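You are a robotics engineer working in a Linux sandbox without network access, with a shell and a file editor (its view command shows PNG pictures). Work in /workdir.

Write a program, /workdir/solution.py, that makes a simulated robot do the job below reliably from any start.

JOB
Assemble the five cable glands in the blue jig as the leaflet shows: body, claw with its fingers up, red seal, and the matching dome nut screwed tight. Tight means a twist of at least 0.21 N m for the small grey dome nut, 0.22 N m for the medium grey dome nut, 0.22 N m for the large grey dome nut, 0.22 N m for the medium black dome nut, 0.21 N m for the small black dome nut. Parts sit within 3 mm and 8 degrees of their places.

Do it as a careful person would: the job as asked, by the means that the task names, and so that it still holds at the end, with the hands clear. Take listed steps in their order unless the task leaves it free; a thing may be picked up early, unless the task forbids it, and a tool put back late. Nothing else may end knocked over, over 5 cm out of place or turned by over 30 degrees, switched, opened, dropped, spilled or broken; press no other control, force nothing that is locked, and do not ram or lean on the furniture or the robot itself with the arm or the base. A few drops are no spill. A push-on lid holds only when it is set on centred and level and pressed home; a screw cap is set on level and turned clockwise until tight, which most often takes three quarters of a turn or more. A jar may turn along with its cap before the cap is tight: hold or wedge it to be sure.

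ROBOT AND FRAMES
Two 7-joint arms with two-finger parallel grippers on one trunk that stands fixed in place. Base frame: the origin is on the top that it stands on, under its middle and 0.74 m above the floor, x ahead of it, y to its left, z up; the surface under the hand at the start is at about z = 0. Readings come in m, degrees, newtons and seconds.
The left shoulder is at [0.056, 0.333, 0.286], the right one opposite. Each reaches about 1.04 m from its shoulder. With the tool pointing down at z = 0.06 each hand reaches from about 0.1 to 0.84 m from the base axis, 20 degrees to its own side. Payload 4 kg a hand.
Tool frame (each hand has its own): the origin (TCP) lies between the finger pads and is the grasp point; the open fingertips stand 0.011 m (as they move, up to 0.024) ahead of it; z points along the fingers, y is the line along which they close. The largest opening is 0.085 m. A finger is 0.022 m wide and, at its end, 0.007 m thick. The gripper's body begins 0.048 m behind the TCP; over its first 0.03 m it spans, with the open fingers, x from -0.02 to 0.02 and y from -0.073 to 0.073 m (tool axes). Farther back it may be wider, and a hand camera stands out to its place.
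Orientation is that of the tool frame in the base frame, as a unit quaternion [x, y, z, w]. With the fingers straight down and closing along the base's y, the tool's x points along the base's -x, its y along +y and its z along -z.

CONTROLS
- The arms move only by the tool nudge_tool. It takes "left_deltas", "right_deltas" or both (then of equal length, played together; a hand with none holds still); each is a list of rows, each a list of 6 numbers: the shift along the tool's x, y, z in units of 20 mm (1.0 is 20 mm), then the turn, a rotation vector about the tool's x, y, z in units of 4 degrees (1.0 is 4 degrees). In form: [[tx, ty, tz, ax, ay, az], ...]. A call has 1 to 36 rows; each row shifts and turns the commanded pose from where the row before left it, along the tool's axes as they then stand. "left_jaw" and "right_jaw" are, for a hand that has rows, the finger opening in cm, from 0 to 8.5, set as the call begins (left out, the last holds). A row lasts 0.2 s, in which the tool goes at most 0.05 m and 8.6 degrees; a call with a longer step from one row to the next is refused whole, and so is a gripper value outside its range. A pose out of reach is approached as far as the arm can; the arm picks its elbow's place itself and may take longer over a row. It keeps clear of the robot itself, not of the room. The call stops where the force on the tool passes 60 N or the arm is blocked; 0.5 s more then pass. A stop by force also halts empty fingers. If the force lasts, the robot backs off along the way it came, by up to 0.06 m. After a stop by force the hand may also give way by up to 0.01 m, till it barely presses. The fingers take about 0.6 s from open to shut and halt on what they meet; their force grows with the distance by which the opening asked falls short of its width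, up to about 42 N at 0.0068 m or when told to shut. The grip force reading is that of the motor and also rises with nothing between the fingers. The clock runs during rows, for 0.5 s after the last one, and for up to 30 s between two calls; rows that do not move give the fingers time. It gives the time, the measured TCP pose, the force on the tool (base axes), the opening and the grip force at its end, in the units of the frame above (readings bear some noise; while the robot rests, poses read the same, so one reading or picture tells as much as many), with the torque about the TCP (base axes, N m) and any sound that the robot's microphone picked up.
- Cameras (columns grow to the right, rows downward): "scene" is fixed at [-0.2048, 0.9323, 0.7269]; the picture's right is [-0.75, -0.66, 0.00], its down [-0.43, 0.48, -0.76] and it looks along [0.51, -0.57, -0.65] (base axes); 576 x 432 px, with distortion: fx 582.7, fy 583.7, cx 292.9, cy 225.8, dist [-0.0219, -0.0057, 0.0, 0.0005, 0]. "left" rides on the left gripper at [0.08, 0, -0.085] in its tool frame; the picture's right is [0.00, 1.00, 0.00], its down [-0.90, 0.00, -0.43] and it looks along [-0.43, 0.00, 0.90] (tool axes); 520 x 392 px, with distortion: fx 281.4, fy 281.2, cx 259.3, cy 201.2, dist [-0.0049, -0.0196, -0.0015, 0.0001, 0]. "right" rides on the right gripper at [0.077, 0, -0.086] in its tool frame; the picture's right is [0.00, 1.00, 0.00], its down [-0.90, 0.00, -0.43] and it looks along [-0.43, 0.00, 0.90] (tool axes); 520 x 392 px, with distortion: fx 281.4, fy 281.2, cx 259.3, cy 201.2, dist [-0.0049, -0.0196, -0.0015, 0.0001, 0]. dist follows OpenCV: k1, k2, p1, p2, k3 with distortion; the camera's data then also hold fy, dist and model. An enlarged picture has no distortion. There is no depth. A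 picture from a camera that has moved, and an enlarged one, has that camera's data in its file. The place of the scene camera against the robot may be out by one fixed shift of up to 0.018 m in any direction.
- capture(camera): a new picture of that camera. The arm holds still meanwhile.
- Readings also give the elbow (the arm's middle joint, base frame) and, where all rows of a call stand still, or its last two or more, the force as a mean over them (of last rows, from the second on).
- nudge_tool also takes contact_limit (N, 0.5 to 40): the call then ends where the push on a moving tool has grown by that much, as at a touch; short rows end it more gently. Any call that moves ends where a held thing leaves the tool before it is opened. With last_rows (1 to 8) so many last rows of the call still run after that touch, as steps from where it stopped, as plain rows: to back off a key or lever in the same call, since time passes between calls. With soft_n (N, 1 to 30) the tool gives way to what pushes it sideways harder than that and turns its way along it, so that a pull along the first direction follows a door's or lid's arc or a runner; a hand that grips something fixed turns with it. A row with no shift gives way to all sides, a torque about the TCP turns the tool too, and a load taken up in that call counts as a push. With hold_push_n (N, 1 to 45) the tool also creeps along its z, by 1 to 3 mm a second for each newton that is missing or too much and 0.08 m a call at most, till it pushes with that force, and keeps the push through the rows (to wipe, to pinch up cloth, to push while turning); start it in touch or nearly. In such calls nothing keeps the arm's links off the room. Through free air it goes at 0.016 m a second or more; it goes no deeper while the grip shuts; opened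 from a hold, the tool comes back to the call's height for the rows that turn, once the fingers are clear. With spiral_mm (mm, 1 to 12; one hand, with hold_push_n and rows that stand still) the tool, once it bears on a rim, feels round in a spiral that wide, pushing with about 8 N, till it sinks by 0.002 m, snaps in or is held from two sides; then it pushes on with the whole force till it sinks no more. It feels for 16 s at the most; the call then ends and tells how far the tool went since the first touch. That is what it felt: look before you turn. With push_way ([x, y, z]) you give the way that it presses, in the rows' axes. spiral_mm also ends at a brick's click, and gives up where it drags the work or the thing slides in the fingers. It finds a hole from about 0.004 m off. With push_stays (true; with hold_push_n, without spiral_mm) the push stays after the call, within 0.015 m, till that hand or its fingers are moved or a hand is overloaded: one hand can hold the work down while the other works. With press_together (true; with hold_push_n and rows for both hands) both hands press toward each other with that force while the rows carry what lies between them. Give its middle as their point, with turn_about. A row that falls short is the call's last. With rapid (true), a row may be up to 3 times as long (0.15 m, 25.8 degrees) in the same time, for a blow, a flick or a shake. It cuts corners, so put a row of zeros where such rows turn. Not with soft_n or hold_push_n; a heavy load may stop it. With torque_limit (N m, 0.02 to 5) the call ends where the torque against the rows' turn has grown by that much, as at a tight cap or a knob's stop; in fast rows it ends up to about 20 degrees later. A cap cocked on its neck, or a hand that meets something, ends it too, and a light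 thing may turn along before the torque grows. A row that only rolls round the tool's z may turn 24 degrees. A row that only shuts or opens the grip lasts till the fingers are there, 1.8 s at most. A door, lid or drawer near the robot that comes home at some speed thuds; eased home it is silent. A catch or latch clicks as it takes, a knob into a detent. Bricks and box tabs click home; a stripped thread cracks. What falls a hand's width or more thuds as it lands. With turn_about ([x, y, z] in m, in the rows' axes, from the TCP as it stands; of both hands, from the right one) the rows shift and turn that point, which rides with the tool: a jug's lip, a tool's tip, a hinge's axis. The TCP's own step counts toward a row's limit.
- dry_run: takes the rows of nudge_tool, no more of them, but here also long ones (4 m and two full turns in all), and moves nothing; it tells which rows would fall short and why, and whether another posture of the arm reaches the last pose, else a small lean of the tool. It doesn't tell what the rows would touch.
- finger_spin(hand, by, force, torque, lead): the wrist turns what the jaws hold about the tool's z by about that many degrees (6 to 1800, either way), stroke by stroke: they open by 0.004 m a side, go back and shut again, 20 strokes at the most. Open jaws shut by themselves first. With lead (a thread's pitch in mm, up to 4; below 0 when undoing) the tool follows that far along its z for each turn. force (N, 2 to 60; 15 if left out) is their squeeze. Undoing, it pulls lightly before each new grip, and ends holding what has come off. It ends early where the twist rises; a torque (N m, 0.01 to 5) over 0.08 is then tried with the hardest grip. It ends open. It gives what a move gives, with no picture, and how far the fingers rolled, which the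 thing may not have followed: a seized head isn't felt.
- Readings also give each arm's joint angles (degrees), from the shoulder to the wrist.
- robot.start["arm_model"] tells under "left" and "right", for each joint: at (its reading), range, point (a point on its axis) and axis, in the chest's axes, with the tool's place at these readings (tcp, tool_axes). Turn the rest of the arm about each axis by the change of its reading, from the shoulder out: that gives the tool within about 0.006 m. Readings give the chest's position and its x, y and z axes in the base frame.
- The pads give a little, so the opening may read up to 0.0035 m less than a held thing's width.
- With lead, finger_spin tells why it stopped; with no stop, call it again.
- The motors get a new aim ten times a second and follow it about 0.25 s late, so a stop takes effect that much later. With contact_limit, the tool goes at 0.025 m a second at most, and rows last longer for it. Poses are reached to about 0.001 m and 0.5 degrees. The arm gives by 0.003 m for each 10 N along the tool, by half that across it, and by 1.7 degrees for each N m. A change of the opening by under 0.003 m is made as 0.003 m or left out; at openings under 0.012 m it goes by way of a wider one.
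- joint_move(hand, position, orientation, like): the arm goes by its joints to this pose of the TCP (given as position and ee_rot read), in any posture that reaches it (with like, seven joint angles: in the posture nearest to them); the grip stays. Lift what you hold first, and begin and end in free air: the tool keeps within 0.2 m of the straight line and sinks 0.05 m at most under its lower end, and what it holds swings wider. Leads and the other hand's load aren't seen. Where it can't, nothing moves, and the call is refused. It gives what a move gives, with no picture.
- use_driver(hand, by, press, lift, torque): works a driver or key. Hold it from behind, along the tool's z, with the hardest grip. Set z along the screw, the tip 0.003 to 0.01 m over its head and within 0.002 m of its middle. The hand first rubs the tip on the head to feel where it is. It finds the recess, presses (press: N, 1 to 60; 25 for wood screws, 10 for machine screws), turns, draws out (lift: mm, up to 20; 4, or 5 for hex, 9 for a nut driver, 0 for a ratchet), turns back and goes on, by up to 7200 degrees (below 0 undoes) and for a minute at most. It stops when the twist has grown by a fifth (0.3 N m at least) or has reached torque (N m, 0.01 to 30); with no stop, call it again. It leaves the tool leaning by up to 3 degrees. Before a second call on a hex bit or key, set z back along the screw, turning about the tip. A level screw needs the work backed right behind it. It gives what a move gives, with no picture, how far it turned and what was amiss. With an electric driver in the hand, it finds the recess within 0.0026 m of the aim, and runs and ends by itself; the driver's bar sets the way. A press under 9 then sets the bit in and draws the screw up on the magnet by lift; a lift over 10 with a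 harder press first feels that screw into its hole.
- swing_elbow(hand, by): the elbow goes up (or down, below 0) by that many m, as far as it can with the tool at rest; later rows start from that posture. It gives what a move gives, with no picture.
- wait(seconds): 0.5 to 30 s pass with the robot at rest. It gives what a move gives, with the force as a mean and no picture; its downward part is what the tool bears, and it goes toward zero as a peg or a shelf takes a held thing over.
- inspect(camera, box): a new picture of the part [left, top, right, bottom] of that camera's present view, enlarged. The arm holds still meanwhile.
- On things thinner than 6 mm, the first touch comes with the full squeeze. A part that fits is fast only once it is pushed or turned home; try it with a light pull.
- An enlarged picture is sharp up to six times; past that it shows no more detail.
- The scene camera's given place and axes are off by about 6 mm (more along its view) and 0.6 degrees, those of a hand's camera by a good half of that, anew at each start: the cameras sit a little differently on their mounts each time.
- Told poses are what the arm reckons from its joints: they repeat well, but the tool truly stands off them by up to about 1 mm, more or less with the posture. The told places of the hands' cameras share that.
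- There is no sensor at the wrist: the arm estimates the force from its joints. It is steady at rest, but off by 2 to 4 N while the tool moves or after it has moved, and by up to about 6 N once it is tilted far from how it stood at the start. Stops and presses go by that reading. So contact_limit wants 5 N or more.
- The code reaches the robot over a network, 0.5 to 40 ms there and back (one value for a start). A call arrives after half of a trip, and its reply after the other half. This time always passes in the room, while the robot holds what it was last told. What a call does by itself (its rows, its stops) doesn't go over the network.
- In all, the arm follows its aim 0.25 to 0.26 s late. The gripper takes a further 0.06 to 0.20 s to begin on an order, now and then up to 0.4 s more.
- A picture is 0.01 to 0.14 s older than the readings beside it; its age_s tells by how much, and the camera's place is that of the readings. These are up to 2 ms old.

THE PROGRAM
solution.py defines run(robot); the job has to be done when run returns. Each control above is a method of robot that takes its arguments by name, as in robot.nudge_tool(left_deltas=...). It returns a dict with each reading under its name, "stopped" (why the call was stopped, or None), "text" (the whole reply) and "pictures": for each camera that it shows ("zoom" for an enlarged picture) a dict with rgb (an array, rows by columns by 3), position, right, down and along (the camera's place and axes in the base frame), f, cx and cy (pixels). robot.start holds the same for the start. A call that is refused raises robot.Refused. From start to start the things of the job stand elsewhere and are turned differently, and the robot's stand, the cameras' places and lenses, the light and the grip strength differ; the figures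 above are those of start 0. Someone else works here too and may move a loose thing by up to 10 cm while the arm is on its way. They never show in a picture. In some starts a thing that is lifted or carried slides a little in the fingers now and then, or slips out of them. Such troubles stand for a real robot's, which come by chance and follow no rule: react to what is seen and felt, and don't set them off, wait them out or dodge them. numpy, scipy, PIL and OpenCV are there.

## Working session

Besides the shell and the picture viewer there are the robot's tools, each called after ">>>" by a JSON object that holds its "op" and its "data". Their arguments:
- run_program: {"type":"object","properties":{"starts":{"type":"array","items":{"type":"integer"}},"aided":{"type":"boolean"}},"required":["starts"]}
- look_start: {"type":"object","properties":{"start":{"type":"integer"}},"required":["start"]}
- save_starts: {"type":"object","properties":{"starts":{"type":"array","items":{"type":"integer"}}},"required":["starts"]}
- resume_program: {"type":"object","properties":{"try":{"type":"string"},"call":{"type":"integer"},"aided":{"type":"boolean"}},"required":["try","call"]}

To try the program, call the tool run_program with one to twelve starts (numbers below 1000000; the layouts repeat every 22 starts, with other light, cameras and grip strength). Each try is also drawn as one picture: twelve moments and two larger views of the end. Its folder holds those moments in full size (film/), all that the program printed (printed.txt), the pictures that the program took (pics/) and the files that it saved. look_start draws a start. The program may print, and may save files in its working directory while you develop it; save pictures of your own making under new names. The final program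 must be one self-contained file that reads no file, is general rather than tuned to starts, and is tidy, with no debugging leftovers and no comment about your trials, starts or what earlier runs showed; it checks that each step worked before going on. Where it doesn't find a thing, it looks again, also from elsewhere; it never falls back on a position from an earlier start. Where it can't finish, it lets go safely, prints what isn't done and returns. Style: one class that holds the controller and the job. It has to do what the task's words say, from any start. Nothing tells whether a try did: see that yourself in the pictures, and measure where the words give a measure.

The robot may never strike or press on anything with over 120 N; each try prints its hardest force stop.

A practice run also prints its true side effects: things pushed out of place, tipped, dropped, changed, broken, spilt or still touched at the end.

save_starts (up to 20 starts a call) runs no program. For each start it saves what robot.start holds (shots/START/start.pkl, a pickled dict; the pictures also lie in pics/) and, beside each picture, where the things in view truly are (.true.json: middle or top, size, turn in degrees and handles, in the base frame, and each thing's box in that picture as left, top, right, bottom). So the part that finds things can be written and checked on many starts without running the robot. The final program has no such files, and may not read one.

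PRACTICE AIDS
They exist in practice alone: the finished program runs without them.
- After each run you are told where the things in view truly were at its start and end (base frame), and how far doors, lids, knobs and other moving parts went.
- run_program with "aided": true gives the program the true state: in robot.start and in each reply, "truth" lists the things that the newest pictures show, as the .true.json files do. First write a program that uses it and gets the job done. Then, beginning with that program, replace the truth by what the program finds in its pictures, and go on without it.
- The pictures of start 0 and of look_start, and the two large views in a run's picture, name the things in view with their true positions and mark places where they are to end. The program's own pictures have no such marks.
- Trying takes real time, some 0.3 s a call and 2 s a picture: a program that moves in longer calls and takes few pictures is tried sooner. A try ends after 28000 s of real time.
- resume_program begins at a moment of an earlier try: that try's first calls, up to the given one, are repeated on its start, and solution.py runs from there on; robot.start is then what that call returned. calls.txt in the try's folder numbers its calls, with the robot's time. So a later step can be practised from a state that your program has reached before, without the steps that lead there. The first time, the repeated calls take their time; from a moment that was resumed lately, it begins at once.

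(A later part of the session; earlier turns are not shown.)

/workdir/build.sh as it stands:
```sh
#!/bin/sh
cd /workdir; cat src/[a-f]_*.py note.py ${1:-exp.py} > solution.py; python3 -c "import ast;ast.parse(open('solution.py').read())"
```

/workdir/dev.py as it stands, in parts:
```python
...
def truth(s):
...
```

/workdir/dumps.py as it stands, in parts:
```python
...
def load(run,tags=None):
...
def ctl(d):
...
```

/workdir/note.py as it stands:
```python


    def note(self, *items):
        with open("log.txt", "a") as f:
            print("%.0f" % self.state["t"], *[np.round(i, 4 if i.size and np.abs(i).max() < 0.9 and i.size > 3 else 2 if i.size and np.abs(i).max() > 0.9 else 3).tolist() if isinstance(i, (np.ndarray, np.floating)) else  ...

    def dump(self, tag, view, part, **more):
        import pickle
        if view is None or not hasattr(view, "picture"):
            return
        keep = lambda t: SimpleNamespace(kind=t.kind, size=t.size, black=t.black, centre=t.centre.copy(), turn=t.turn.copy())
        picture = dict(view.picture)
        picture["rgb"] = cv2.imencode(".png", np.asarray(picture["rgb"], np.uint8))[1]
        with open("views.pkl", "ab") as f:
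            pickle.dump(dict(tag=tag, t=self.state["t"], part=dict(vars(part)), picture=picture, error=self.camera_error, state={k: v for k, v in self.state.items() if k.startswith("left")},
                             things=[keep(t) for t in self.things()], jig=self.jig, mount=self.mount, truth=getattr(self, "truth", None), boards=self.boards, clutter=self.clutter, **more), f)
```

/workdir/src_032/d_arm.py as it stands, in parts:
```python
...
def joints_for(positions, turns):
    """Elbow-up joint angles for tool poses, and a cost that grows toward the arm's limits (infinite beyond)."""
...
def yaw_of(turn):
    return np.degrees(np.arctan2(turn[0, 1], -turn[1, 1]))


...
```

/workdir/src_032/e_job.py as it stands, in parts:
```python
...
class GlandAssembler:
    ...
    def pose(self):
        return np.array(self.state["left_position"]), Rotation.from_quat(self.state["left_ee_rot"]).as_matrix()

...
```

>>> {"op": "run_program", "data": {"starts": [1000,1003,1006,1009,1012,1015,1018,1021], "aided": true}}

```text
start 1000: the program ran to its end; ended at 1579 s after 895 calls; force stops 0; side effects: none; picture: runs/034_start1000/film.png
truly, at the start (base frame, m): small grey gland body middle [0.417, 0.185, 0.015], turned 5.0 degrees; small claw middle [0.414, 0.564, 0.009], turned 112.0 degrees; small seal middle [0.195, 0.589, 0.008], turned -173.0 degrees; medium grey gland body middle [0.043, 0.494, 0.015], turned 0.0 degrees; medium claw middle [0.28, 0.669, 0.009], turned 73.0 degrees; medium seal middle [0.084, 0.427, 0.008], turned -99.0 degrees; large grey gland body middle [0.168, 0.292, 0.015], turned -79.0 degrees; large claw middle [0.09, 0.608, 0.009], turned -98.0 degrees; large seal middle [0.039, 0.09, 0.008], turned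 -156.0 degrees; medium black gland body middle [0.362, 0.442, 0.015], turned -113.0 degrees; medium claw middle [0.051, 0.677, 0.009], turned -131.0 degrees; medium seal middle [0.042, 0.192, 0.008], turned 15.0 degrees; small black gland body middle [0.172, 0.382, 0.015], turned 151.0 degrees; small claw middle [0.379, 0.374, 0.009], turned -127.0 degrees; small seal middle [0.191, 0.148, 0.008], turned -160.0 degrees; small grey dome nut middle [0.435, 0.503, 0.012], turned -29.0 degrees
truly, at the end (base frame, m): small grey gland body middle [0.292, 0.549, 0.021], turned 90.0 degrees; small seal middle [0.293, 0.55, 0.04], turned 170.0 degrees; medium grey gland body middle [0.292, 0.472, 0.021], turned -30.0 degrees; medium claw middle [0.292, 0.319, 0.035], turned 13.0 degrees; medium seal middle [0.292, 0.319, 0.04], turned 133.0 degrees; large grey gland body middle [0.292, 0.395, 0.021], turned -90.0 degrees; large seal middle [0.294, 0.395, 0.04], turned -131.0 degrees; medium black gland body middle [0.292, 0.318, 0.021], turned -150.0 degrees; medium claw middle [0.292, 0.473, 0.035], turned 166.0 degrees; medium seal middle [0.292, 0.473, 0.04], turned 132.0 degrees; small black gland body middle [0.292, 0.241, 0.021], turned 91.0 degrees; small claw middle [0.292, 0.55, 0.035], turned 120.0 degrees; small seal middle [0.291, 0.242, 0.04], turned 1.0 degrees; small grey dome nut middle [0.292, 0.549, 0.046], turned 135.0 degrees; medium grey dome nut middle [0.292, 0.472, 0.046], turned 120.0 degrees; large grey dome nut middle [0.292, 0.395, 0.046], turned -15.0 degrees
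All five glands are assembled and tight.

start 1003: the program ran to its end; ended at 1428 s after 838 calls; force stops 1, the hardest at 60 N; side effects: none; picture: runs/034_start1003/film.png
truly, at the start (base frame, m): small grey gland body middle [0.311, 0.233, 0.015], turned -30.0 degrees; small claw middle [0.208, 0.682, 0.009], turned -83.0 degrees; small seal middle [0.077, 0.255, 0.008], turned -78.0 degrees; medium grey gland body middle [0.297, 0.665, 0.015], turned 3.0 degrees; medium claw middle [0.374, 0.686, 0.009], turned -173.0 degrees; medium seal middle [0.09, 0.539, 0.008], turned -37.0 degrees; large grey gland body middle [0.333, 0.433, 0.015], turned -89.0 degrees; large claw middle [0.035, 0.711, 0.009], turned -87.0 degrees; large seal middle [0.184, 0.239, 0.008], turned 33.0 degrees; medium black gland body middle [0.334, 0.529, 0.015], turned -91.0 degrees; medium claw middle [0.12, 0.625, 0.009], turned -71.0 degrees; medium seal middle [0.085, 0.407, 0.008], turned 173.0 degrees; small black gland body middle [0.374, 0.24, 0.015], turned -94.0 degrees; small claw middle [-0.013, 0.44, 0.009], turned 79.0 degrees; small seal middle [0.096, 0.13, 0.008], turned 46.0 degrees; small grey dome nut middle [0.341, 0.595, 0.012], turned 101.0 degrees
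truly, at the end (base frame, m): small grey gland body middle [0.242, 0.599, 0.021], turned 30.0 degrees; small seal middle [0.24, 0.598, 0.04], turned -70.0 degrees; medium grey gland body middle [0.242, 0.522, 0.021], turned -30.0 degrees; medium claw middle [0.243, 0.368, 0.035], turned 143.0 degrees; large grey gland body middle [0.242, 0.445, 0.021], turned -90.0 degrees; large seal middle [0.242, 0.445, 0.04], turned 144.0 degrees; medium black gland body middle [0.242, 0.368, 0.021], turned -30.0 degrees; medium seal middle [0.243, 0.369, 0.04], turned 131.0 degrees; small black gland body middle [0.242, 0.291, 0.021], turned -89.0 degrees; small claw middle [0.243, 0.291, 0.035], turned 173.0 degrees; small seal middle [0.243, 0.291, 0.04], turned 25.0 degrees; small grey dome nut middle [0.242, 0.599, 0.046], turned 90.0 degrees; medium grey dome nut middle [0.242, 0.522, 0.046], turned -165.0 degrees; large grey dome nut middle [0.242, 0.445, 0.046], turned 60.0 degrees; medium black dome nut middle [0.242, 0.368, 0.046], turned -30.0 degrees; small black dome nut middle [0.242, 0.291, 0.046], turned -105.0 degrees
All five glands are assembled and tight.

start 1006: the program ran to its end; ended at 1223 s after 707 calls; force stops 0; side effects: cg claw5 on the floor; picture: runs/034_start1006/film.png
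truly, at the start (base frame, m): small grey gland body middle [0.525, -0.01, 0.015], turned -26.0 degrees; small seal middle [0.05, 0.238, 0.008], turned -38.0 degrees; medium grey gland body middle [0.493, 0.547, 0.015], turned -78.0 degrees; medium claw middle [0.241, 0.567, 0.009], turned 122.0 degrees; medium seal middle [0.151, 0.26, 0.008], turned -61.0 degrees; large grey gland body middle [0.172, 0.474, 0.015], turned -54.0 degrees; large claw middle [0.167, 0.381, 0.009], turned -51.0 degrees; large seal middle [0.09, 0.166, 0.008], turned 147.0 degrees; medium black gland body middle [0.392, 0.492, 0.015], turned -122.0 degrees; medium claw middle [0.38, 0.219, 0.009], turned -30.0 degrees; medium seal middle [0.139, 0.317, 0.008], turned -119.0 degrees; small black gland body middle [0.431, 0.031, 0.015], turned 48.0 degrees; small claw middle [0.205, 0.317, 0.009], turned -39.0 degrees; small seal middle [0.121, 0.079, 0.008], turned -8.0 degrees; small grey dome nut middle [0.325, 0.501, 0.012], turned 92.0 degrees; medium grey dome nut middle [0.436, 0.111, 0.012], turned -60.0 degrees
truly, at the end (base frame, m): small grey gland body middle [0.292, 0.449, 0.021], turned -90.0 degrees; small claw middle [0.293, 0.449, 0.035], turned 55.0 degrees; small seal middle [0.05, 0.238, 0.008], turned -38.0 degrees; medium grey gland body middle [0.292, 0.372, 0.021], turned 28.0 degrees; medium seal middle [0.293, 0.219, 0.04], turned -12.0 degrees; large grey gland body middle [0.292, 0.295, 0.021], turned -150.0 degrees; large claw middle [0.293, 0.295, 0.035], turned -18.0 degrees; large seal middle [0.294, 0.295, 0.04], turned -140.0 degrees; medium black gland body middle [0.292, 0.218, 0.021], turned -150.0 degrees; medium claw middle [0.292, 0.372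, 0.035], turned -100.0 degrees; medium seal middle [0.292, 0.371, 0.04], turned -108.0 degrees; small black gland body middle [0.292, 0.141, 0.021], turned 30.0 degrees; small seal middle [0.293, 0.448, 0.04], turned 17.0 degrees; small grey dome nut middle [0.292, 0.449, 0.046], turned 60.0 degrees; medium grey dome nut middle [0.292, 0.372, 0.046], turned 38.0 degrees; large grey dome nut middle [0.292, 0.295, 0.046], turned -105.0 degrees
Not done: the small black gland lacks its claw, seal, nut.

start 1009: the program ran to its end; ended at 1522 s after 839 calls; force stops 0; side effects: none; picture: runs/034_start1009/film.png
truly, at the start (base frame, m): small grey gland body middle [0.393, 0.659, 0.015], turned 155.0 degrees; small claw middle [0.202, 0.682, 0.009], turned -46.0 degrees; small seal middle [0.368, 0.415, 0.008], turned 139.0 degrees; medium grey gland body middle [0.353, 0.582, 0.015], turned 174.0 degrees; medium claw middle [0.375, 0.778, 0.009], turned 130.0 degrees; medium seal middle [0.438, 0.276, 0.008], turned 101.0 degrees; large grey gland body middle [0.418, 0.571, 0.015], turned 1.0 degrees; large claw middle [0.078, 0.712, 0.009], turned -140.0 degrees; large seal middle [0.058, 0.582, 0.008], turned 112.0 degrees; medium black gland body middle [0.216, 0.433, 0.015], turned -138.0 degrees; medium claw middle [0.277, 0.781, 0.009], turned -67.0 degrees; medium seal middle [0.374, 0.264, 0.008], turned -152.0 degrees; small black gland body middle [0.166, 0.308, 0.015], turned -72.0 degrees; small claw middle [0.096, 0.651, 0.009], turned 118.0 degrees; small seal middle [0.306, 0.246, 0.008], turned -18.0 degrees; small grey dome nut middle [0.379, 0.487, 0.012], turned 169.0 degrees
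truly, at the end (base frame, m): small grey gland body middle [0.292, 0.649, 0.021], turned -90.0 degrees; small claw middle [0.293, 0.341, 0.035], turned -122.0 degrees; small seal middle [0.292, 0.649, 0.04], turned 178.0 degrees; medium grey gland body middle [0.292, 0.572, 0.021], turned 30.0 degrees; medium seal middle [0.293, 0.572, 0.04], turned 156.0 degrees; large grey gland body middle [0.292, 0.495, 0.021], turned 90.0 degrees; large claw middle [0.292, 0.495, 0.035], turned -122.0 degrees; large seal middle [0.293, 0.494, 0.04], turned 56.0 degrees; medium black gland body middle [0.292, 0.418, 0.021], turned -150.0 degrees; medium seal middle [0.293, 0.417, 0.04], turned 116.0 degrees; small black gland body middle [0.292, 0.341, 0.021], turned -90.0 degrees; small claw middle [0.292, 0.65, 0.035], turned 90.0 degrees; small seal middle [0.293, 0.341, 0.04], turned 124.0 degrees; small grey dome nut middle [0.292, 0.649, 0.046], turned -30.0 degrees; medium grey dome nut middle [0.292, 0.572, 0.046], turned 134.0 degrees; large grey dome nut middle [0.292, 0.495, 0.046], turned 180.0 degrees
All five glands are assembled and tight.

start 1012: the program ran to its end; ended at 2570 s after 1306 calls; force stops 0; side effects: none; picture: runs/034_start1012/film.png
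truly, at the start (base frame, m): small grey gland body middle [0.185, 0.403, 0.015], turned 48.0 degrees; small claw middle [0.1, 0.531, 0.009], turned -14.0 degrees; medium grey gland body middle [0.169, 0.605, 0.015], turned -150.0 degrees; medium claw middle [0.456, 0.448, 0.009], turned 67.0 degrees; medium seal middle [0.114, 0.261, 0.008], turned 128.0 degrees; large grey gland body middle [0.386, 0.438, 0.015], turned -180.0 degrees; large claw middle [0.376, 0.592, 0.009], turned 58.0 degrees; large seal middle [0.175, 0.47, 0.008], turned -10.0 degrees; medium black gland body middle [0.08, 0.443, 0.015], turned -177.0 degrees; medium claw middle [0.391, 0.68, 0.009], turned -180.0 degrees; medium seal middle [0.29, 0.676, 0.008], turned 175.0 degrees; small black gland body middle [0.356, 0.16, 0.015], turned 173.0 degrees; small claw middle [0.473, 0.585, 0.009], turned 82.0 degrees; small seal middle [0.399, 0.256, 0.008], turned 162.0 degrees; small grey dome nut middle [0.423, 0.501, 0.012], turned -88.0 degrees; medium grey dome nut middle [0.458, 0.252, 0.012], turned -168.0 degrees
truly, at the end (base frame, m): small grey gland body middle [0.292, 0.55, 0.024], turned 89.0 degrees; small claw middle [0.399, 0.604, 0.009], turned 177.0 degrees; small seal middle [0.292, 0.241, 0.04], turned 58.0 degrees; medium grey gland body middle [0.292, 0.472, 0.021], turned 150.0 degrees; medium claw middle [0.293, 0.471, 0.035], turned 82.0 degrees; medium seal middle [0.293, 0.317, 0.04], turned 86.0 degrees; large grey gland body middle [0.292, 0.395, 0.021], turned 150.0 degrees; large seal middle [0.292, 0.394, 0.04], turned -38.0 degrees; medium black gland body middle [0.292, 0.318, 0.021], turned 90.0 degrees; medium seal middle [0.293, 0.471, 0.04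], turned -153.0 degrees; small black gland body middle [0.292, 0.241, 0.021], turned -149.0 degrees; small claw middle [0.292, 0.24, 0.035], turned -76.0 degrees; small seal middle [0.4, 0.604, 0.014], turned 75.0 degrees; small grey dome nut middle [0.193, 0.635, 0.012], turned -30.0 degrees; medium grey dome nut middle [0.292, 0.472, 0.046], turned 120.0 degrees; large grey dome nut middle [0.292, 0.395, 0.046], turned -75.0 degrees
Not done: the small grey gland lacks its seal, nut; the small black gland lacks its nut.

start 1015: the program ran to its end; ended at 1619 s after 800 calls; force stops 0; side effects: cg body2 on the floor; picture: runs/034_start1015/film.png
truly, at the start (base frame, m): small grey gland body middle [0.38, 0.223, 0.015], turned -176.0 degrees; small claw middle [0.348, 0.504, 0.009], turned -126.0 degrees; small seal middle [0.38, 0.079, 0.008], turned -103.0 degrees; medium grey gland body middle [0.281, 0.548, 0.015], turned -95.0 degrees; medium claw middle [0.123, 0.269, 0.009], turned -20.0 degrees; medium seal middle [0.186, 0.248, 0.008], turned -133.0 degrees; large grey gland body middle [0.174, 0.375, 0.015], turned -130.0 degrees; large claw middle [0.403, 0.555, 0.009], turned 66.0 degrees; large seal middle [0.042, 0.117, 0.008], turned -137.0 degrees; medium black gland body middle [0.377, 0.4, 0.015], turned -158.0 degrees; medium seal middle [0.169, 0.165, 0.008], turned 108.0 degrees; small black gland body middle [0.401, 0.161, 0.015], turned 150.0 degrees; small claw middle [0.193, 0.101, 0.009], turned -27.0 degrees; small seal middle [0.42, 0.018, 0.008], turned 133.0 degrees; small grey dome nut middle [0.455, 0.37, 0.012], turned -77.0 degrees; medium grey dome nut middle [0.491, 0.021, 0.012], turned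 32.0 degrees
truly, at the end (base frame, m): small grey gland body middle [0.292, 0.449, 0.021], turned -30.0 degrees; small seal middle [0.293, 0.45, 0.04], turned -43.0 degrees; medium claw middle [0.123, 0.269, 0.009], turned -20.0 degrees; medium seal middle [0.291, 0.219, 0.04], turned -164.0 degrees; large grey gland body middle [0.292, 0.295, 0.021], turned -30.0 degrees; large claw middle [0.291, 0.296, 0.035], turned 22.0 degrees; large seal middle [0.291, 0.297, 0.04], turned -111.0 degrees; medium black gland body middle [0.292, 0.218, 0.021], turned 150.0 degrees; medium claw middle [0.291, 0.219, 0.035], turned -95.0 degrees; medium seal middle [0.402, 0.206, 0.008], turned 152.0 degrees; small black gland body middle [0.292, 0.141, 0.021], turned -30.0 degrees; small claw middle [0.291, 0.141, 0.035], turned -12.0 degrees; small seal middle [0.29, 0.141, 0.04], turned -101.0 degrees; small grey dome nut middle [0.292, 0.449, 0.046], turned 0.0 degrees; medium grey dome nut middle [0.491, 0.021, 0.012], turned 32.0 degrees; large grey dome nut middle [0.292, 0.295, 0.046], turned -45.0 degrees
Not done: the medium grey gland lacks its body, claw, seal, nut.

start 1018: the program ran to its end; ended at 1566 s after 867 calls; force stops 0; side effects: none; picture: runs/034_start1018/film.png
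truly, at the start (base frame, m): small grey gland body middle [0.397, 0.556, 0.015], turned -28.0 degrees; small claw middle [0.082, 0.555, 0.009], turned 76.0 degrees; small seal middle [0.209, 0.253, 0.008], turned -178.0 degrees; medium grey gland body middle [0.311, 0.687, 0.015], turned 109.0 degrees; medium claw middle [0.107, 0.198, 0.009], turned -115.0 degrees; medium seal middle [0.152, 0.392, 0.008], turned -59.0 degrees; large grey gland body middle [0.402, 0.243, 0.015], turned -158.0 degrees; large claw middle [0.117, 0.498, 0.009], turned 132.0 degrees; large seal middle [0.024, 0.198, 0.008], turned -38.0 degrees; medium black gland body middle [0.113, 0.691, 0.015], turned 110.0 degrees; medium claw middle [0.182, 0.623, 0.009], turned -22.0 degrees; medium seal middle [0.207, 0.697, 0.008], turned 123.0 degrees; small black gland body middle [0.245, 0.202, 0.015], turned -107.0 degrees; small seal middle [0.471, 0.336, 0.008], turned 167.0 degrees; small grey dome nut middle [0.209, 0.503, 0.012], turned -46.0 degrees; medium grey dome nut middle [0.414, 0.338, 0.012], turned 72.0 degrees
truly, at the end (base frame, m): small grey gland body middle [0.292, 0.599, 0.021], turned -28.0 degrees; small seal middle [0.293, 0.599, 0.04], turned -102.0 degrees; medium grey gland body middle [0.292, 0.522, 0.021], turned -30.0 degrees; medium claw middle [0.292, 0.368, 0.035], turned -40.0 degrees; medium seal middle [0.292, 0.367, 0.04], turned -97.0 degrees; large grey gland body middle [0.292, 0.445, 0.021], turned -91.0 degrees; large claw middle [0.292, 0.445, 0.035], turned 89.0 degrees; large seal middle [0.293, 0.446, 0.04], turned 12.0 degrees; medium black gland body middle [0.292, 0.368, 0.021], turned 30.0 degrees; medium claw middle [0.291,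 0.522, 0.035], turned -59.0 degrees; medium seal middle [0.291, 0.522, 0.04], turned 168.0 degrees; small black gland body middle [0.292, 0.291, 0.021], turned -150.0 degrees; small seal middle [0.292, 0.292, 0.04], turned -81.0 degrees; small grey dome nut middle [0.292, 0.599, 0.046], turned 15.0 degrees; medium grey dome nut middle [0.292, 0.522, 0.046], turned 135.0 degrees; large grey dome nut middle [0.292, 0.445, 0.046], turned 179.0 degrees
All five glands are assembled and tight.

start 1021: the program ran to its end; ended at 1696 s after 869 calls; force stops 0; side effects: cg claw1 on the floor; picture: runs/034_start1021/film.png
truly, at the start (base frame, m): small grey gland body middle [0.37, 0.178, 0.015], turned -10.0 degrees; small claw middle [0.264, 0.693, 0.009], turned 143.0 degrees; small seal middle [0.144, 0.57, 0.008], turned 103.0 degrees; medium grey gland body middle [0.434, 0.551, 0.015], turned -133.0 degrees; medium claw middle [0.166, 0.467, 0.009], turned 176.0 degrees; large grey gland body middle [0.388, 0.395, 0.015], turned -65.0 degrees; large claw middle [0.211, 0.639, 0.009], turned -89.0 degrees; large seal middle [0.052, 0.12, 0.008], turned -120.0 degrees; medium black gland body middle [0.32, 0.635, 0.015], turned -108.0 degrees; medium claw middle [0.404, 0.646, 0.009], turned 86.0 degrees; medium seal middle [0.187, 0.405, 0.008], turned -91.0 degrees; small black gland body middle [0.438, 0.475, 0.015], turned 97.0 degrees; small claw middle [0.218, 0.518, 0.009], turned -73.0 degrees; small seal middle [0.158, 0.308, 0.008], turned -36.0 degrees; small grey dome nut middle [0.485, 0.644, 0.012], turned 179.0 degrees; medium grey dome nut middle [0.356, 0.481, 0.012], turned -12.0 degrees
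truly, at the end (base frame, m): small grey gland body middle [0.292, 0.549, 0.021], turned -150.0 degrees; small claw middle [0.245, 0.72, -0.731], turned -147.0 degrees; small seal middle [0.291, 0.548, 0.04], turned 74.0 degrees; medium grey gland body middle [0.292, 0.472, 0.021], turned -150.0 degrees; medium claw middle [0.293, 0.472, 0.035], turned 165.0 degrees; medium seal middle [0.292, 0.319, 0.04], turned 144.0 degrees; large grey gland body middle [0.292, 0.395, 0.021], turned 90.0 degrees; large claw middle [0.291, 0.396, 0.035], turned -151.0 degrees; large seal middle [0.291, 0.396, 0.04], turned -31.0 degrees; medium black gland body middle [0.292, 0.318, 0.021], turned -150.0 degrees; medium seal middle [0.292, 0.473, 0.04], turned -91.0 degrees; small black gland body middle [0.292, 0.241, 0.021], turned 30.0 degrees; small claw middle [0.291, 0.549, 0.035], turned 29.0 degrees; small seal middle [0.158, 0.308, 0.008], turned -36.0 degrees; small grey dome nut middle [0.292, 0.549, 0.046], turned 135.0 degrees; medium grey dome nut middle [0.292, 0.472, 0.046], turned -120.0 degrees
Not done: the small black gland lacks its claw, seal, nut.
```

```bash
cd /workdir; ./build.sh; for s in 1006 1015 1021; do echo "== $s"; grep -E "DROP|GAVE|RECOV|set down|rescue|MISLAID" runs/034_start$s/log.txt | grep -B6 GAVE | cut -c1-150; done; echo; grep -c DROP runs/034_start*/log.txt | tr '\n' ' '; echo; grep -B12 -A4 "force" runs/034_start1003/log.txt | cut -c1-220
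```

```text
== 1006
928 RECOVERED claw 0 [0.434, 0.535, 0.0]
970 DROP seal 0 False [0.292, 0.447]
970   MISLAID seal 0 [0.292, 0.448, 0.072] None
979 RECOVERED seal 0 [0.293, 0.448, 0.032]
1030 DROP claw 0 False [0.265, 0.206]
1030   MISLAID claw 0 [0.265, 0.206, 0.072] None
1129 GAVE UP claw 0
== 1015
206   set down [0.427, 0.529, 0.025] tilt -55 lean 75 4.5
211   set down [0.427, 0.529, 0.025] tilt -55 lean 75 4.2
225   MISLAID body 2 [0.43, 0.518, 0.024] None
240 RECOVERED body 2 [0.424, 0.534, 0.0]
287 DROP body 1 False [0.284, 0.501]
287   MISLAID body 1 [0.284, 0.502, 0.061] None
418 GAVE UP body 1
== 1021
1102   MISLAID body 0 [0.291, 0.549, 0.006] None
1141   rescue ('1.16', 0.033, 0.052, 65, [-0.012, 0.0, 0.023])
1162   set down [0.393, 0.65, 0.022] tilt 0 lean 65 1.4
1178   MISLAID body 0 [0.402, 0.633, 0.001] None
1191 RECOVERED body 0 [0.4, 0.635, 0.0]
1358   MISLAID claw 0 [0.218, 0.518, 0.0] None
1455 GAVE UP claw 0

runs/034_start1000/log.txt:8 runs/034_start1003/log.txt:6 runs/034_start1006/log.txt:10 runs/034_start1009/log.txt:7 runs/034_start1012/log.txt:11 runs/034_start1015/log.txt:10 runs/034_start1018/log.txt:10 runs/034_start1021/log.txt:7 
286 STEP body 0 False True
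290 look body 0 [0.374, 0.24] body0b:0.77 slant 11
290   refine body 0.78 [-0.024, -0.331] off [0.557, 0.81, -0.236]
290   plan ('0.67', 0.014, np.True_, -12)
293   hover 0.80 [0.118, -0.161] off [0.707, 0.005, -0.237]
296   lower left 0.3 [-0.19, 0.304] [0.0, -1.4, -1.5] None
297   grip -0.8 25.6 0.77 [0.217, 0.355]
298 ERROR body 0 [-1.31, 0.11, 0.0]
298   carry 0 1 6 gap 0.026
300   track 0.85 0.1 off [0.052, 0.172, -0.322]
300   aside 34
300   refine pocket 0.73 [-0.023, -0.403] off [0.027, 0.115, -0.346]
304   lower left 4.0 [-0.294, 0.162] [-1.0, -1.4, -0.9] stopped in row 5 (left hand): the force on the tool changed by as much as was asked; the commanded pose now lies on the row's line, as far along as the tool got
308   STOP stopped in row 1 (left hand): it sank and bears again, or is held from two sides; the commanded pose is now the measured one [0.0, -0.5, 0.2] [0.247, 0.291, 0.051]
308   feel [-1.1, 1.1, -5.5] [0.0, -0.5, 0.2] stopped in row 1 (left hand): it sank and bears again, or is held from two sides; the commanded pose is now the measured one t: 308.0
left_position: [0.2472, 0.2909, 0.0506]
left_ee_rot: [0.99, -0.086, -0.108, -0.006]
left_contact_force: [0.0, -0.5, 0.2]
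left_mean force: [-1.37, -0.92, 6.25]
left_ft_torque: [0.08, -0.03, -0.22]
left_grip_width: 0.0252
left_gripper_force: 25.1
left_joint angles: [10.4, 27.2, -0.3, 140.8, -
308   track 0.88 0.7 off [0.379, 0.145, 0.006]
310   seated body 0 0.79 [-0.133, -0.542] tilt 0.1 0.78
310 STEP body 0 True True
--
782   set down [0.34, 0.255, 0.023] tilt 0 lean 64 1.8
782   carry 0 1 1 gap 0.056
783   track 0.82 0.3 off [0.97, -0.57, 0.28]
784   track 0.83 0.2 off [0.96, -0.57, 0.27]
784   carry 0.2 1 5 gap 0.105
784   set down [0.427, 0.169, 0.023] tilt 0 lean 64 2.4
784   carry 0.2 1 5 gap 0.105
790   track 0.81 0.4 off [0.848, 0.034, -0.147]
791   track 0.81 0.4 off [0.93, 0.23, -0.08]
791   carry 0.2 0.3 30 gap 0.008
791   set down [0.381, 0.513, 0.03] tilt -24 lean 40 2.0
791   carry 0.2 0.3 30 gap 0.008
810   STOP stopped in row 19 (left hand): the force on the tool passed its limit at 60 N (the readings are from after the stop); the commanded pose is now the measured one [-0.1, -2.9, 0.5] [0.624, 0.066, 0.35]
810   track 0.80 0.3 off [0.87, 0.016, 0.619]
817   track 0.80 0.3 off [0.755, -0.465, 0.351]
819   MISLAID seal 0 [0.533, 0.263, 0.21] None
827   close [([0.533, 0.263, 0.21], 6, 0.0), ([0.454, 0.183, 0.006], 20, 0.0), ([0.458, 0.183, 0.007], 21, 0.0)]
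--
939   pinned [0.384, 0.683, 0.001] tilt 1 0.90 low 1.0
939 RECOVERED seal 0 [0.384, 0.683, 0.0]
946 look seal 0 [0.077, 0.255] seal0:0.90 slant 40
946   refine seal 0.91 [0.119, 0.072] off [-0.019, 0.035, -0.468]
946   plan ('11.28', 0.014, False, -36)
950   hover 0.84 [-1.17, -0.26] off [-0.395, 0.036, -0.416]
953   lower left 0.2 [-0.264, 0.119] [0.4, -0.8, 0.3] None
954   grip -1.1 21.3 0.62 [-2.65, 0.72]
955   carry 0 1 12 gap 0.024
955   set down [0.351, 0.434, 0.036] tilt 0 lean -36 1.1
955   carry 0 1 12 gap 0.024
959   track 0.87 0.1 off [-0.303, 0.154, 0.195]
963   lower left -0.3 [-0.49, 1.05] [1.5, -2.1, 2.8] stopped in row 16 (left hand): the force on the tool changed by as much as was asked; the commanded pose now lies on the row's line, as far along as the tool got
963   track 0.87 0.5 off [-0.751, -0.197, 0.255]
965 STEP seal 0 False False
969 look seal 0 [0.353, 0.445] seal0:0.90 slant 11
969   refine seal 0.94 [-0.389, 0.418] off [0.569, 0.068, 0.067]
--
1034   MISLAID claw 0 [0.152, 0.425, 0.073] None
1034 STEP claw 0 True False
1042   close [([0.134, 0.361, 0.009], 101, 0.67), ([0.142, 0.386, 0.011], 80, 0.44), ([0.138, 0.38, 0.005], 51, 0.44)]
1055   close [([0.135, 0.363, 0.011], 93, 0.58), ([0.14, 0.386, 0.008], 79, 0.29), ([0.14, 0.381, 0.01], 53, 0.27)]
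1055   pinned [0.135, 0.363, 0.011] tilt 93 0.58 low 0.0
1055   rescue ('7.43', 0.02, 0.034, 63, [-0.012, 0.003, 0.029])
1067   lower left 0.1 [-0.232, -0.141] [-0.3, -2.9, -0.6] None
1068   grip -0.8 16.6 0.26 [0.79, 1.15]
1070   carry 0 3 27 gap 0.011
1070   set down [0.357, 0.526, 0.023] tilt 0 lean 63 2.3
1070   carry 0 3 27 gap 0.011
1076   track 0.66 0.1 off [1.16, -0.15, 0.9]
1080   lower left 3.6 [0.129, -0.048] [-1.0, -5.0, 0.4] stopped in row 16 (left hand): the force on the tool changed by as much as was asked; the commanded pose now lies on the row's line, as far along as the tool got
1080   track 0.68 0.2 off [1.23, -0.77, 0.73]
1082   MISLAID claw 0 [0.353, 0.503, 0.005] None
1086   close [([0.353, 0.504, 0.0], 0, 0.77), ([0.353, 0.504, 0.017], 169, 0.63), ([0.359, 0.501, 0.027], 9, 0.41)]
1095   close [([0.353, 0.504, 0.001], 0, 0.69), ([0.353, 0.504, 0.017], 169, 0.43), ([0.353, 0.493, 0.005], 73, 0.29)]
--
1257 TIGHT 1 False True
1259 look nut 1 [0.318, 0.34] nut1b:0.76 slant 11
1259   refine nut 0.83 [-0.1, 0.048] off [0.567, 0.231, -0.18]
1259   plan ('0.43', 0.014, np.True_, -12)
1262   hover 0.82 [-0.045, -0.049] off [0.162, -0.303, 0.289]
1265   lower left 0.2 [-0.197, 0.099] [0.4, -2.4, -0.9] None
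1267   grip 0.0 43.0 0.75 [-0.191, 0.325]
1268 ERROR nut 1 [-1.31, 1.63, 0.0]
1268   carry 0 1 4 gap 0.023
1270   track 0.85 0.4 off [0.306, 0.213, -0.156]
1270   aside 29
1270   refine body 0.67 [-0.002, 0.01] off [0.285, 0.285, -0.017]
1273   lower left 1.9 [-0.383, -0.244] [0.1, -2.2, 0.5] stopped in row 5 (left hand): the force on the tool changed by as much as was asked; the commanded pose now lies on the row's line, as far along as the tool got
1282   STOP stopped in row 1 (left hand): it sank and bears again, or is held from two sides; the commanded pose is now the measured one [0.0, -0.6, -0.5] [0.248, 0.367, 0.062]
1282   feel [-0.6, -1.9, -2.3] [0.0, -0.6, -0.5] stopped in row 1 (left hand): it sank and bears again, or is held from two sides; the commanded pose is now the measured one t: 1282.0
left_position: [0.2479, 0.3672, 0.062]
left_ee_rot: [0.994, 0.002, -0.11, -0.001]
left_contact_force: [0.0, -0.6, -0.5]
left_mean force: [-0.17, -3.22, 7.43]
left_ft_torque: [0.26, -0.07, 0.11]
left_grip_width: 0.042
left_gripper_force: 43.2
left_joint angles: [-6.6, 24.8, 2.5, 140.2, 2.1,
1282   track 0.76 0.1 off [-0.082, 0.039, -0.164]
1284   seated nut 1 0.79 [-0.412, 0.233] tilt 1.1 0.81
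1284 STEP nut 1 True True
```

```bash
cd /workdir && awk '$1>=735 && $1<=820' runs/034_start1003/log.txt | cut -c1-170 | grep -v "^left"; grep -E "furniture|adjust" runs/034_start1003/log.txt | tail -2 | cut -c1-300; awk '$2>=780 && $2<=822' runs/034_start1003/calls.txt
```

```text
738   track 0.86 0.4 off [-1.55, -1.13, 1.22]
742   lower left -0.2 [-0.139, -0.396] [-1.9, -4.7, -1.4] None
742   track 0.69 0.5 off [-0.97, -0.75, 0.99]
745   MISLAID seal 0 [0.351, 0.269, 0.008] None
749   close [([0.348, 0.268, 0.001], 61, 0.61), ([0.352, 0.266, 0.016], 132, 0.46), ([0.352, 0.268, 0.019], 108, 0.45)]
755   close [([0.35, 0.268, 0.006], 73, 0.77), ([0.351, 0.268, 0.013], 110, 0.46), ([0.352, 0.266, 0.014], 133, 0.36)]
755   pinned [0.35, 0.268, 0.006] tilt 73 0.77 low 0.2
755   rescue ('0.19', np.float64(0.02), 0.034, 63, [-0.012, -0.0, 0.024])
768   lower left -0.4 [-0.147, -0.25] [0.4, -2.2, 1.3] None
769   grip -1.1 20.9 0.71 [-0.624, 0.246]
770   carry 0.2 1 21 gap 0.102
770   set down [0.34, 0.255, 0.023] tilt 0 lean 64 1.7
770   carry 0.2 1 21 gap 0.102
780   track 0.83 0.3 off [0.829, -0.327, 0.205]
780   carry 0 1 1 gap 0.056
780   set down [0.34, 0.255, 0.023] tilt 0 lean 64 1.8
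780   carry 0 1 1 gap 0.056
781   track 0.83 0.2 off [0.94, -0.49, 0.21]
781   carry 0 1 1 gap 0.056
781   set down [0.34, 0.255, 0.023] tilt 0 lean 64 1.8
781   carry 0 1 1 gap 0.056
782   track 0.83 0.3 off [0.97, -0.57, 0.28]
782   carry 0 1 1 gap 0.056
782   set down [0.34, 0.255, 0.023] tilt 0 lean 64 1.8
782   carry 0 1 1 gap 0.056
783   track 0.82 0.3 off [0.97, -0.57, 0.28]
784   track 0.83 0.2 off [0.96, -0.57, 0.27]
784   carry 0.2 1 5 gap 0.105
784   set down [0.427, 0.169, 0.023] tilt 0 lean 64 2.4
784   carry 0.2 1 5 gap 0.105
790   track 0.81 0.4 off [0.848, 0.034, -0.147]
791   track 0.81 0.4 off [0.93, 0.23, -0.08]
791   carry 0.2 0.3 30 gap 0.008
791   set down [0.381, 0.513, 0.03] tilt -24 lean 40 2.0
791   carry 0.2 0.3 30 gap 0.008
810   STOP stopped in row 19 (left hand): the force on the tool passed its limit at 60 N (the readings are from after the stop); the commanded pose is now the measured on
810   track 0.80 0.3 off [0.87, 0.016, 0.619]
817   track 0.80 0.3 off [0.755, -0.465, 0.351]
819   MISLAID seal 0 [0.533, 0.263, 0.21] None
30 adjust [3.35, -1.58, -3.41] [0.068, -0.083, -0.086] [0.243, 0.445] -0.024
72 furniture [[[0.18, -0.61, -1.0], [0.38, -0.37, 0.27]], [[0.21, -0.21, -1.0], [0.41, 0.22, 0.27]]] [(array([ 0.215, -0.137]), 0.072), (array([0.227, 0.065]), 0.076)]
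476 780.1 s nudge_tool
477 780.2 s inspect
478 781.0 s nudge_tool
479 781.0 s inspect
480 782.0 s nudge_tool
481 782.0 s inspect
482 782.8 s nudge_tool
483 782.8 s inspect
484 783.6 s nudge_tool
485 783.6 s inspect
486 790.1 s nudge_tool
487 790.2 s inspect
488 791.0 s nudge_tool
489 791.0 s inspect
490 810.4 s nudge_tool
491 810.5 s inspect
492 816.7 s nudge_tool
493 816.8 s inspect
494 817.9 s nudge_tool
495 819.0 s nudge_tool
496 819.9 s nudge_tool
```

```bash
cd /workdir && echo == 1021; grep -E "DROP|GAVE|RECOV|set down|rescue|MISLAID|STEP|seated|pinned" runs/034_start1021/log.txt | awk '$1>=960 && $1<=1460' | cut -c1-130; echo == 1012;  grep -E "DROP|GAVE|RECOV|set down|rescue|MISLAID|STEP|seated|pinned" runs/034_start1012/log.txt | awk '$1>=1100' | cut -c1-130 | head -70
```

```text
== 1021
961   set down [0.398, 0.358, 0.037] tilt 0 lean -33 1.0
970 STEP seal 1 True False
987 DROP seal 1 False [0.352, 0.343]
987   MISLAID seal 1 [0.351, 0.343, 0.073] None
987 STEP seal 1 True False
995   pinned [0.346, 0.36, 0.01] tilt 75 0.67 low -0.5
995   rescue ('3.03', np.float64(0.0289), 0.043, 75, [-0.013, -0.0, 0.021])
1014   set down [0.429, 0.53, 0.021] tilt -5 lean 70 1.6
1024   MISLAID seal 1 [0.432, 0.515, 0.001] None
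1036   pinned [0.432, 0.517, 0.001] tilt 1 0.89 low 0.7
1036 RECOVERED seal 1 [0.432, 0.517, 0.0]
1060   seated seal 1 0.80 [-0.619, -0.232] tilt 2.2 0.80
1060 STEP seal 1 True True
1092   set down [0.196, 0.64, 0.034] tilt 0 lean -12 0.5
1100 STEP claw 0 False False
1102   seated body 0 0.24 [2.66, -0.03] tilt 0.7 0.22
1102   MISLAID body 0 [0.291, 0.549, 0.006] None
1141   pinned [0.256, 0.717, 0.02] tilt 105 0.74 low 0.1
1141   rescue ('1.16', 0.033, 0.052, 65, [-0.012, 0.0, 0.023])
1162   set down [0.393, 0.65, 0.022] tilt 0 lean 65 1.4
1178   MISLAID body 0 [0.402, 0.633, 0.001] None
1191   pinned [0.4, 0.635, 0.0] tilt 0 0.80 low 0.0
1191 RECOVERED body 0 [0.4, 0.635, 0.0]
1217   seated body 0 0.76 [-0.481, -0.136] tilt 0.3 0.75
1217 STEP body 0 False True
1236   seated claw 0 0.59 [-0.327, 0.258] tilt 0.4 0.60
1236 STEP claw 0 False True
1265   seated seal 0 0.85 [-0.626, 0.367] tilt 3.5 0.86
1265 STEP seal 0 False True
1358   MISLAID claw 0 [0.218, 0.518, 0.0] None
1358 STEP claw 0 True False
1455 GAVE UP claw 0
== 1012
1113   seated seal 1 0.78 [-0.109, 0.487] tilt 2.6 0.78
1113 STEP seal 1 True True
1146   seated claw 0 0.56 [-0.179, 0.11] tilt 0.5 0.55
1146 STEP claw 0 False True
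1172 DROP seal 0 False [0.263, 0.474]
1172   MISLAID seal 0 [0.263, 0.474, 0.073] None
1172 STEP seal 0 False False
1189   pinned [0.189, 0.496, 0.001] tilt 1 0.82 low 1.0
1189 RECOVERED seal 0 [0.189, 0.496, 0.0]
1214   seated seal 0 0.80 [-0.19, 0.081] tilt 3.8 0.83
1214 STEP seal 0 False True
1234 DROP claw 0 False [0.427, 0.478]
1234   MISLAID claw 0 [0.427, 0.479, 0.072] None
1234 STEP claw 0 True False
1263   pinned [0.336, 0.455, 0.01] tilt 89 0.62 low 0.5
1263   rescue ('3.46', np.float64(0.0198), 0.034, 59, [-0.012, 0.0, 0.03])
1284   set down [0.422, 0.623, 0.025] tilt 0 lean 59 1.3
1286   MISLAID claw 0 [0.461, 0.482, 0.057] stopped in row 7 (left hand): the held thing left the tool; the commanded pose is now 
1309   pinned [0.488, 0.398, 0.019] tilt 179 0.84 low 1.1
1309   rescue ('17.45', np.float64(0.0199), 0.034, 129, [-0.004, -0.0, 0.018])
1328   set down [0.423, 0.624, 0.021] tilt -59 lean 70 1.3
1342   MISLAID claw 0 [0.429, 0.609, 0.015] None
1355   pinned [0.432, 0.606, 0.01] tilt 89 0.73 low 0.2
1355   rescue ('1.98', np.float64(0.0199), 0.034, 59, [-0.012, 0.0, 0.028])
1372   set down [0.423, 0.651, 0.024] tilt 0 lean 59 0.9
1382   MISLAID claw 0 [0.435, 0.632, 0.002] None
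1395   pinned [0.434, 0.632, 0.001] tilt 0 0.73 low 1.0
1395 RECOVERED claw 0 [0.434, 0.632, 0.0]
1418   seated claw 0 0.61 [0.291, 0.074] tilt 1.4 0.64
1418 STEP claw 0 True True
1440 DROP seal 0 False [0.253, 0.336]
1440   MISLAID seal 0 [0.253, 0.337, 0.073] None
1440 STEP seal 0 True False
1453   pinned [0.201, 0.336, 0.017] tilt 176 0.84 low 0.5
1453   rescue ('18.20', np.float64(0.018), 0.034, 137, [-0.003, 0.0, 0.018])
1468   set down [0.172, 0.626, 0.021] tilt -67 lean 70 1.6
1485   MISLAID seal 0 [0.187, 0.633, 0.015] None
1498   pinned [0.187, 0.631, 0.007] tilt 75 0.71 low 0.4
1498   rescue ('0.24', np.float64(0.02), 0.034, 65, [-0.012, 0.0, 0.024])
1512   set down [0.177, 0.629, 0.022] tilt 0 lean 66 1.1
1526   MISLAID seal 0 [0.194, 0.635, 0.001] None
1542   pinned [0.195, 0.634, 0.001] tilt 1 0.86 low 0.8
1542 RECOVERED seal 0 [0.195, 0.634, 0.0]
1562   seated seal 0 0.83 [-0.09, 0.015] tilt 1.8 0.82
1562 STEP seal 0 True True
1579 DROP nut 2 False [0.366, 0.363]
1579   MISLAID nut 2 [0.366, 0.363, 0.073] None
1579 STEP nut 2 False False
1591   pinned [0.346, 0.397, 0.012] tilt 24 0.82 low 0.2
1591   rescue ('0.10', np.float64(0.051), 0.066, 24, [-0.005, 0.0, 0.027])
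1612   set down [0.404, 0.419, 0.027] tilt 0 lean 24 0.8
1623   MISLAID nut 2 [0.403, 0.425, 0.001] None
1634   pinned [0.403, 0.425, 0.001] tilt 0 0.84 low 0.3
1634 RECOVERED nut 2 [0.403, 0.425, 0.0]
1657   set down [0.404, 0.364, 0.031] tilt 0 lean -12 0.6
1666 STEP nut 2 False False
1685   seated nut 2 0.80 [-1.11, 0.16] tilt 0.2 0.80
1685 STEP nut 2 False True
1699 DROP nut 1 False [0.382, 0.354]
1699   MISLAID nut 1 [0.382, 0.354, 0.082] None
1699 STEP nut 1 False False
1710   pinned [0.356, 0.398, 0.026] tilt 180 0.80 low 0.6
1710   rescue ('17.04', 0.042, 0.056, 140, [-0.003, 0.0, 0.013])
1730   set down [0.421, 0.625, 0.027] tilt -65 lean 75 1.4
1744   MISLAID nut 1 [0.429, 0.614, 0.024] None
1757   pinned [0.449, 0.548, 0.025] tilt 180 0.84 low 0.2
1757   rescue ('15.95', 0.042, 0.056, 130, [-0.004, -0.0, 0.013])
1774   set down [0.422, 0.623, 0.026] tilt -55 lean 75 1.2
1787   MISLAID nut 1 [0.429, 0.612, 0.025] None
1800   pinned [0.426, 0.616, 0.001] tilt 0 0.78 low 0.8
```

```bash
cd /workdir && cat > e61.py <<'E'
from dumps import *
import sys
run, name = sys.argv[1], sys.argv[2]
last={}
for d in load(run):
    for t in d.truth or []:
        if name in t['name']:
            k=t.get('id',t['name']); m=np.round(t['middle'],3)
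            if k not in last or np.linalg.norm(last[k][1]-m)>0.0025: print(round(d.t), 'prev seen', last.get(k,(None,))[0], d.tag, t['name'], m)
            last[k]=round(d.t),m
E
python3 e61.py 034_start1021 "small grey gland body"; python3 e61.py 034_start1012 "small grey gland body"; cat > e62.py <<'E'
from dumps import *
for d in load('034_start1003',['track','grip']):
    if 730<d.t<820:
        g=ctl(d); P,R=g.pose()
        j,c=joints_for(P[None],R[None])
        print(round(d.t), d.tag, P.round(3), 'yaw',round(yaw_of(R)), 'tilt',round(np.degrees(np.arccos(-R[2,2]))), d.state['left_joint angles'], j[0].round(0), c.round(1), [k for k in d.state if 'reach' in k])
E
python3 e62.py
```

```text
738 track [0.348 0.285 0.086] yaw 100 tilt 50 [-21.6, 43.6, 21.8, 133.4, -64.3, 65.6, 2.3] [-37.  42.   0. 133. -59.  53.  -6.] [0.] []
742 track [0.348 0.286 0.025] yaw 100 tilt 50 [-23.0, 54.7, 19.5, 132.1, -71.8, 63.0, 12.5] [-37.  53.   0. 131. -66.  48.   5.] [0.] []
769 grip [0.353 0.252 0.028] yaw -78 tilt 10 [23.5, 34.3, 0.8, 128.4, 18.9, 24.0, 37.8] [ 23.  34.   0. 128.  20.  24.  36.] [0.] []
780 track [0.34  0.255 0.09 ] yaw 40 tilt 64 [103.0, 61.4, 37.9, 141.4, 59.5, 27.6, -175.9] [ 75.  54.   0. 140.  73.  58. 164.] [0.8] ['left hand out of reach, approached as far as the arm can']
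781 track [0.34  0.255 0.09 ] yaw 40 tilt 64 [102.8, 61.3, 37.8, 141.4, 59.5, 27.7, -175.9] [ 75.  54.   0. 140.  73.  58. 164.] [0.8] ['left hand out of reach, approached as far as the arm can']
782 track [0.34  0.255 0.09 ] yaw 40 tilt 64 [102.8, 61.3, 37.8, 141.4, 59.5, 27.7, -175.9] [ 75.  54.   0. 140.  73.  58. 164.] [0.8] ['left hand out of reach, approached as far as the arm can']
783 track [0.34  0.255 0.09 ] yaw 40 tilt 64 [102.8, 61.3, 37.8, 141.4, 59.5, 27.7, -175.9] [ 75.  54.   0. 140.  73.  58. 164.] [0.8] ['left hand out of reach, approached as far as the arm can']
784 track [0.34  0.255 0.09 ] yaw 40 tilt 64 [102.8, 61.3, 37.8, 141.4, 59.5, 27.7, -175.9] [ 75.  54.   0. 140.  73.  58. 164.] [0.8] ['left hand out of reach, approached as far as the arm can']
790 track [0.427 0.169 0.169] yaw 20 tilt 64 [97.3, 43.6, 42.1, 139.7, 91.9, 35.7, -176.0] [  67.   37.    0.  139.   90.   63. -175.] [inf] ['left hand out of reach, approached as far as the arm can']
791 track [0.427 0.169 0.168] yaw 20 tilt 64 [96.4, 43.4, 40.7, 139.6, 92.0, 36.7, -176.3] [  67.   38.    0.  139.   91.   63. -176.] [inf] ['left hand out of reach, approached as far as the arm can']
810 track [0.624 0.066 0.35 ] yaw -2 tilt 58 [71.6, 21.2, 42.1, 105.5, 62.9, 18.5, -90.0] [  40.   18.    0.  104.   80.   33. -101.] [0.] []
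817 track [0.519 0.263 0.234] yaw -2 tilt 58 [-36.4, 33.5, -72.9, 144.9, 130.9, 60.2, -133.5] [  16.   13.    0.  146.  160.   38. -172.] [inf] ['left hand out of reach, approached as far as the arm can']Traceback (most recent call last):
  File "/workdir/e61.py", line 8, in <module>
    k=t.get('id',t['name']); m=np.round(t['middle'],3)
                                        ~^^^^^^^^^^
KeyError: 'middle'
Traceback (most recent call last):
  File "/workdir/e61.py", line 8, in <module>
    k=t.get('id',t['name']); m=np.round(t['middle'],3)
                                        ~^^^^^^^^^^
KeyError: 'middle'
```

```bash
cd /workdir && python3 - <<'E'
from dumps import *
d=load('034_start1021',['seated'])[0]
print(d.truth[:2])
E
```

```text
[{'name': 'small grey gland body', 'centre': [0.37, 0.178, 0.015], 'size': [0.033, 0.038, 0.03], 'yaw': -10.0, 'tilt': 0, 'foot_top_z': [0.0, 0.03]}, {'name': 'small claw', 'centre': [0.264, 0.693, 0.009], 'size': [0.02, 0.02, 0.018], 'yaw': 143.0, 'tilt': 0, 'foot_top_z': [0.0, 0.018]}]
```

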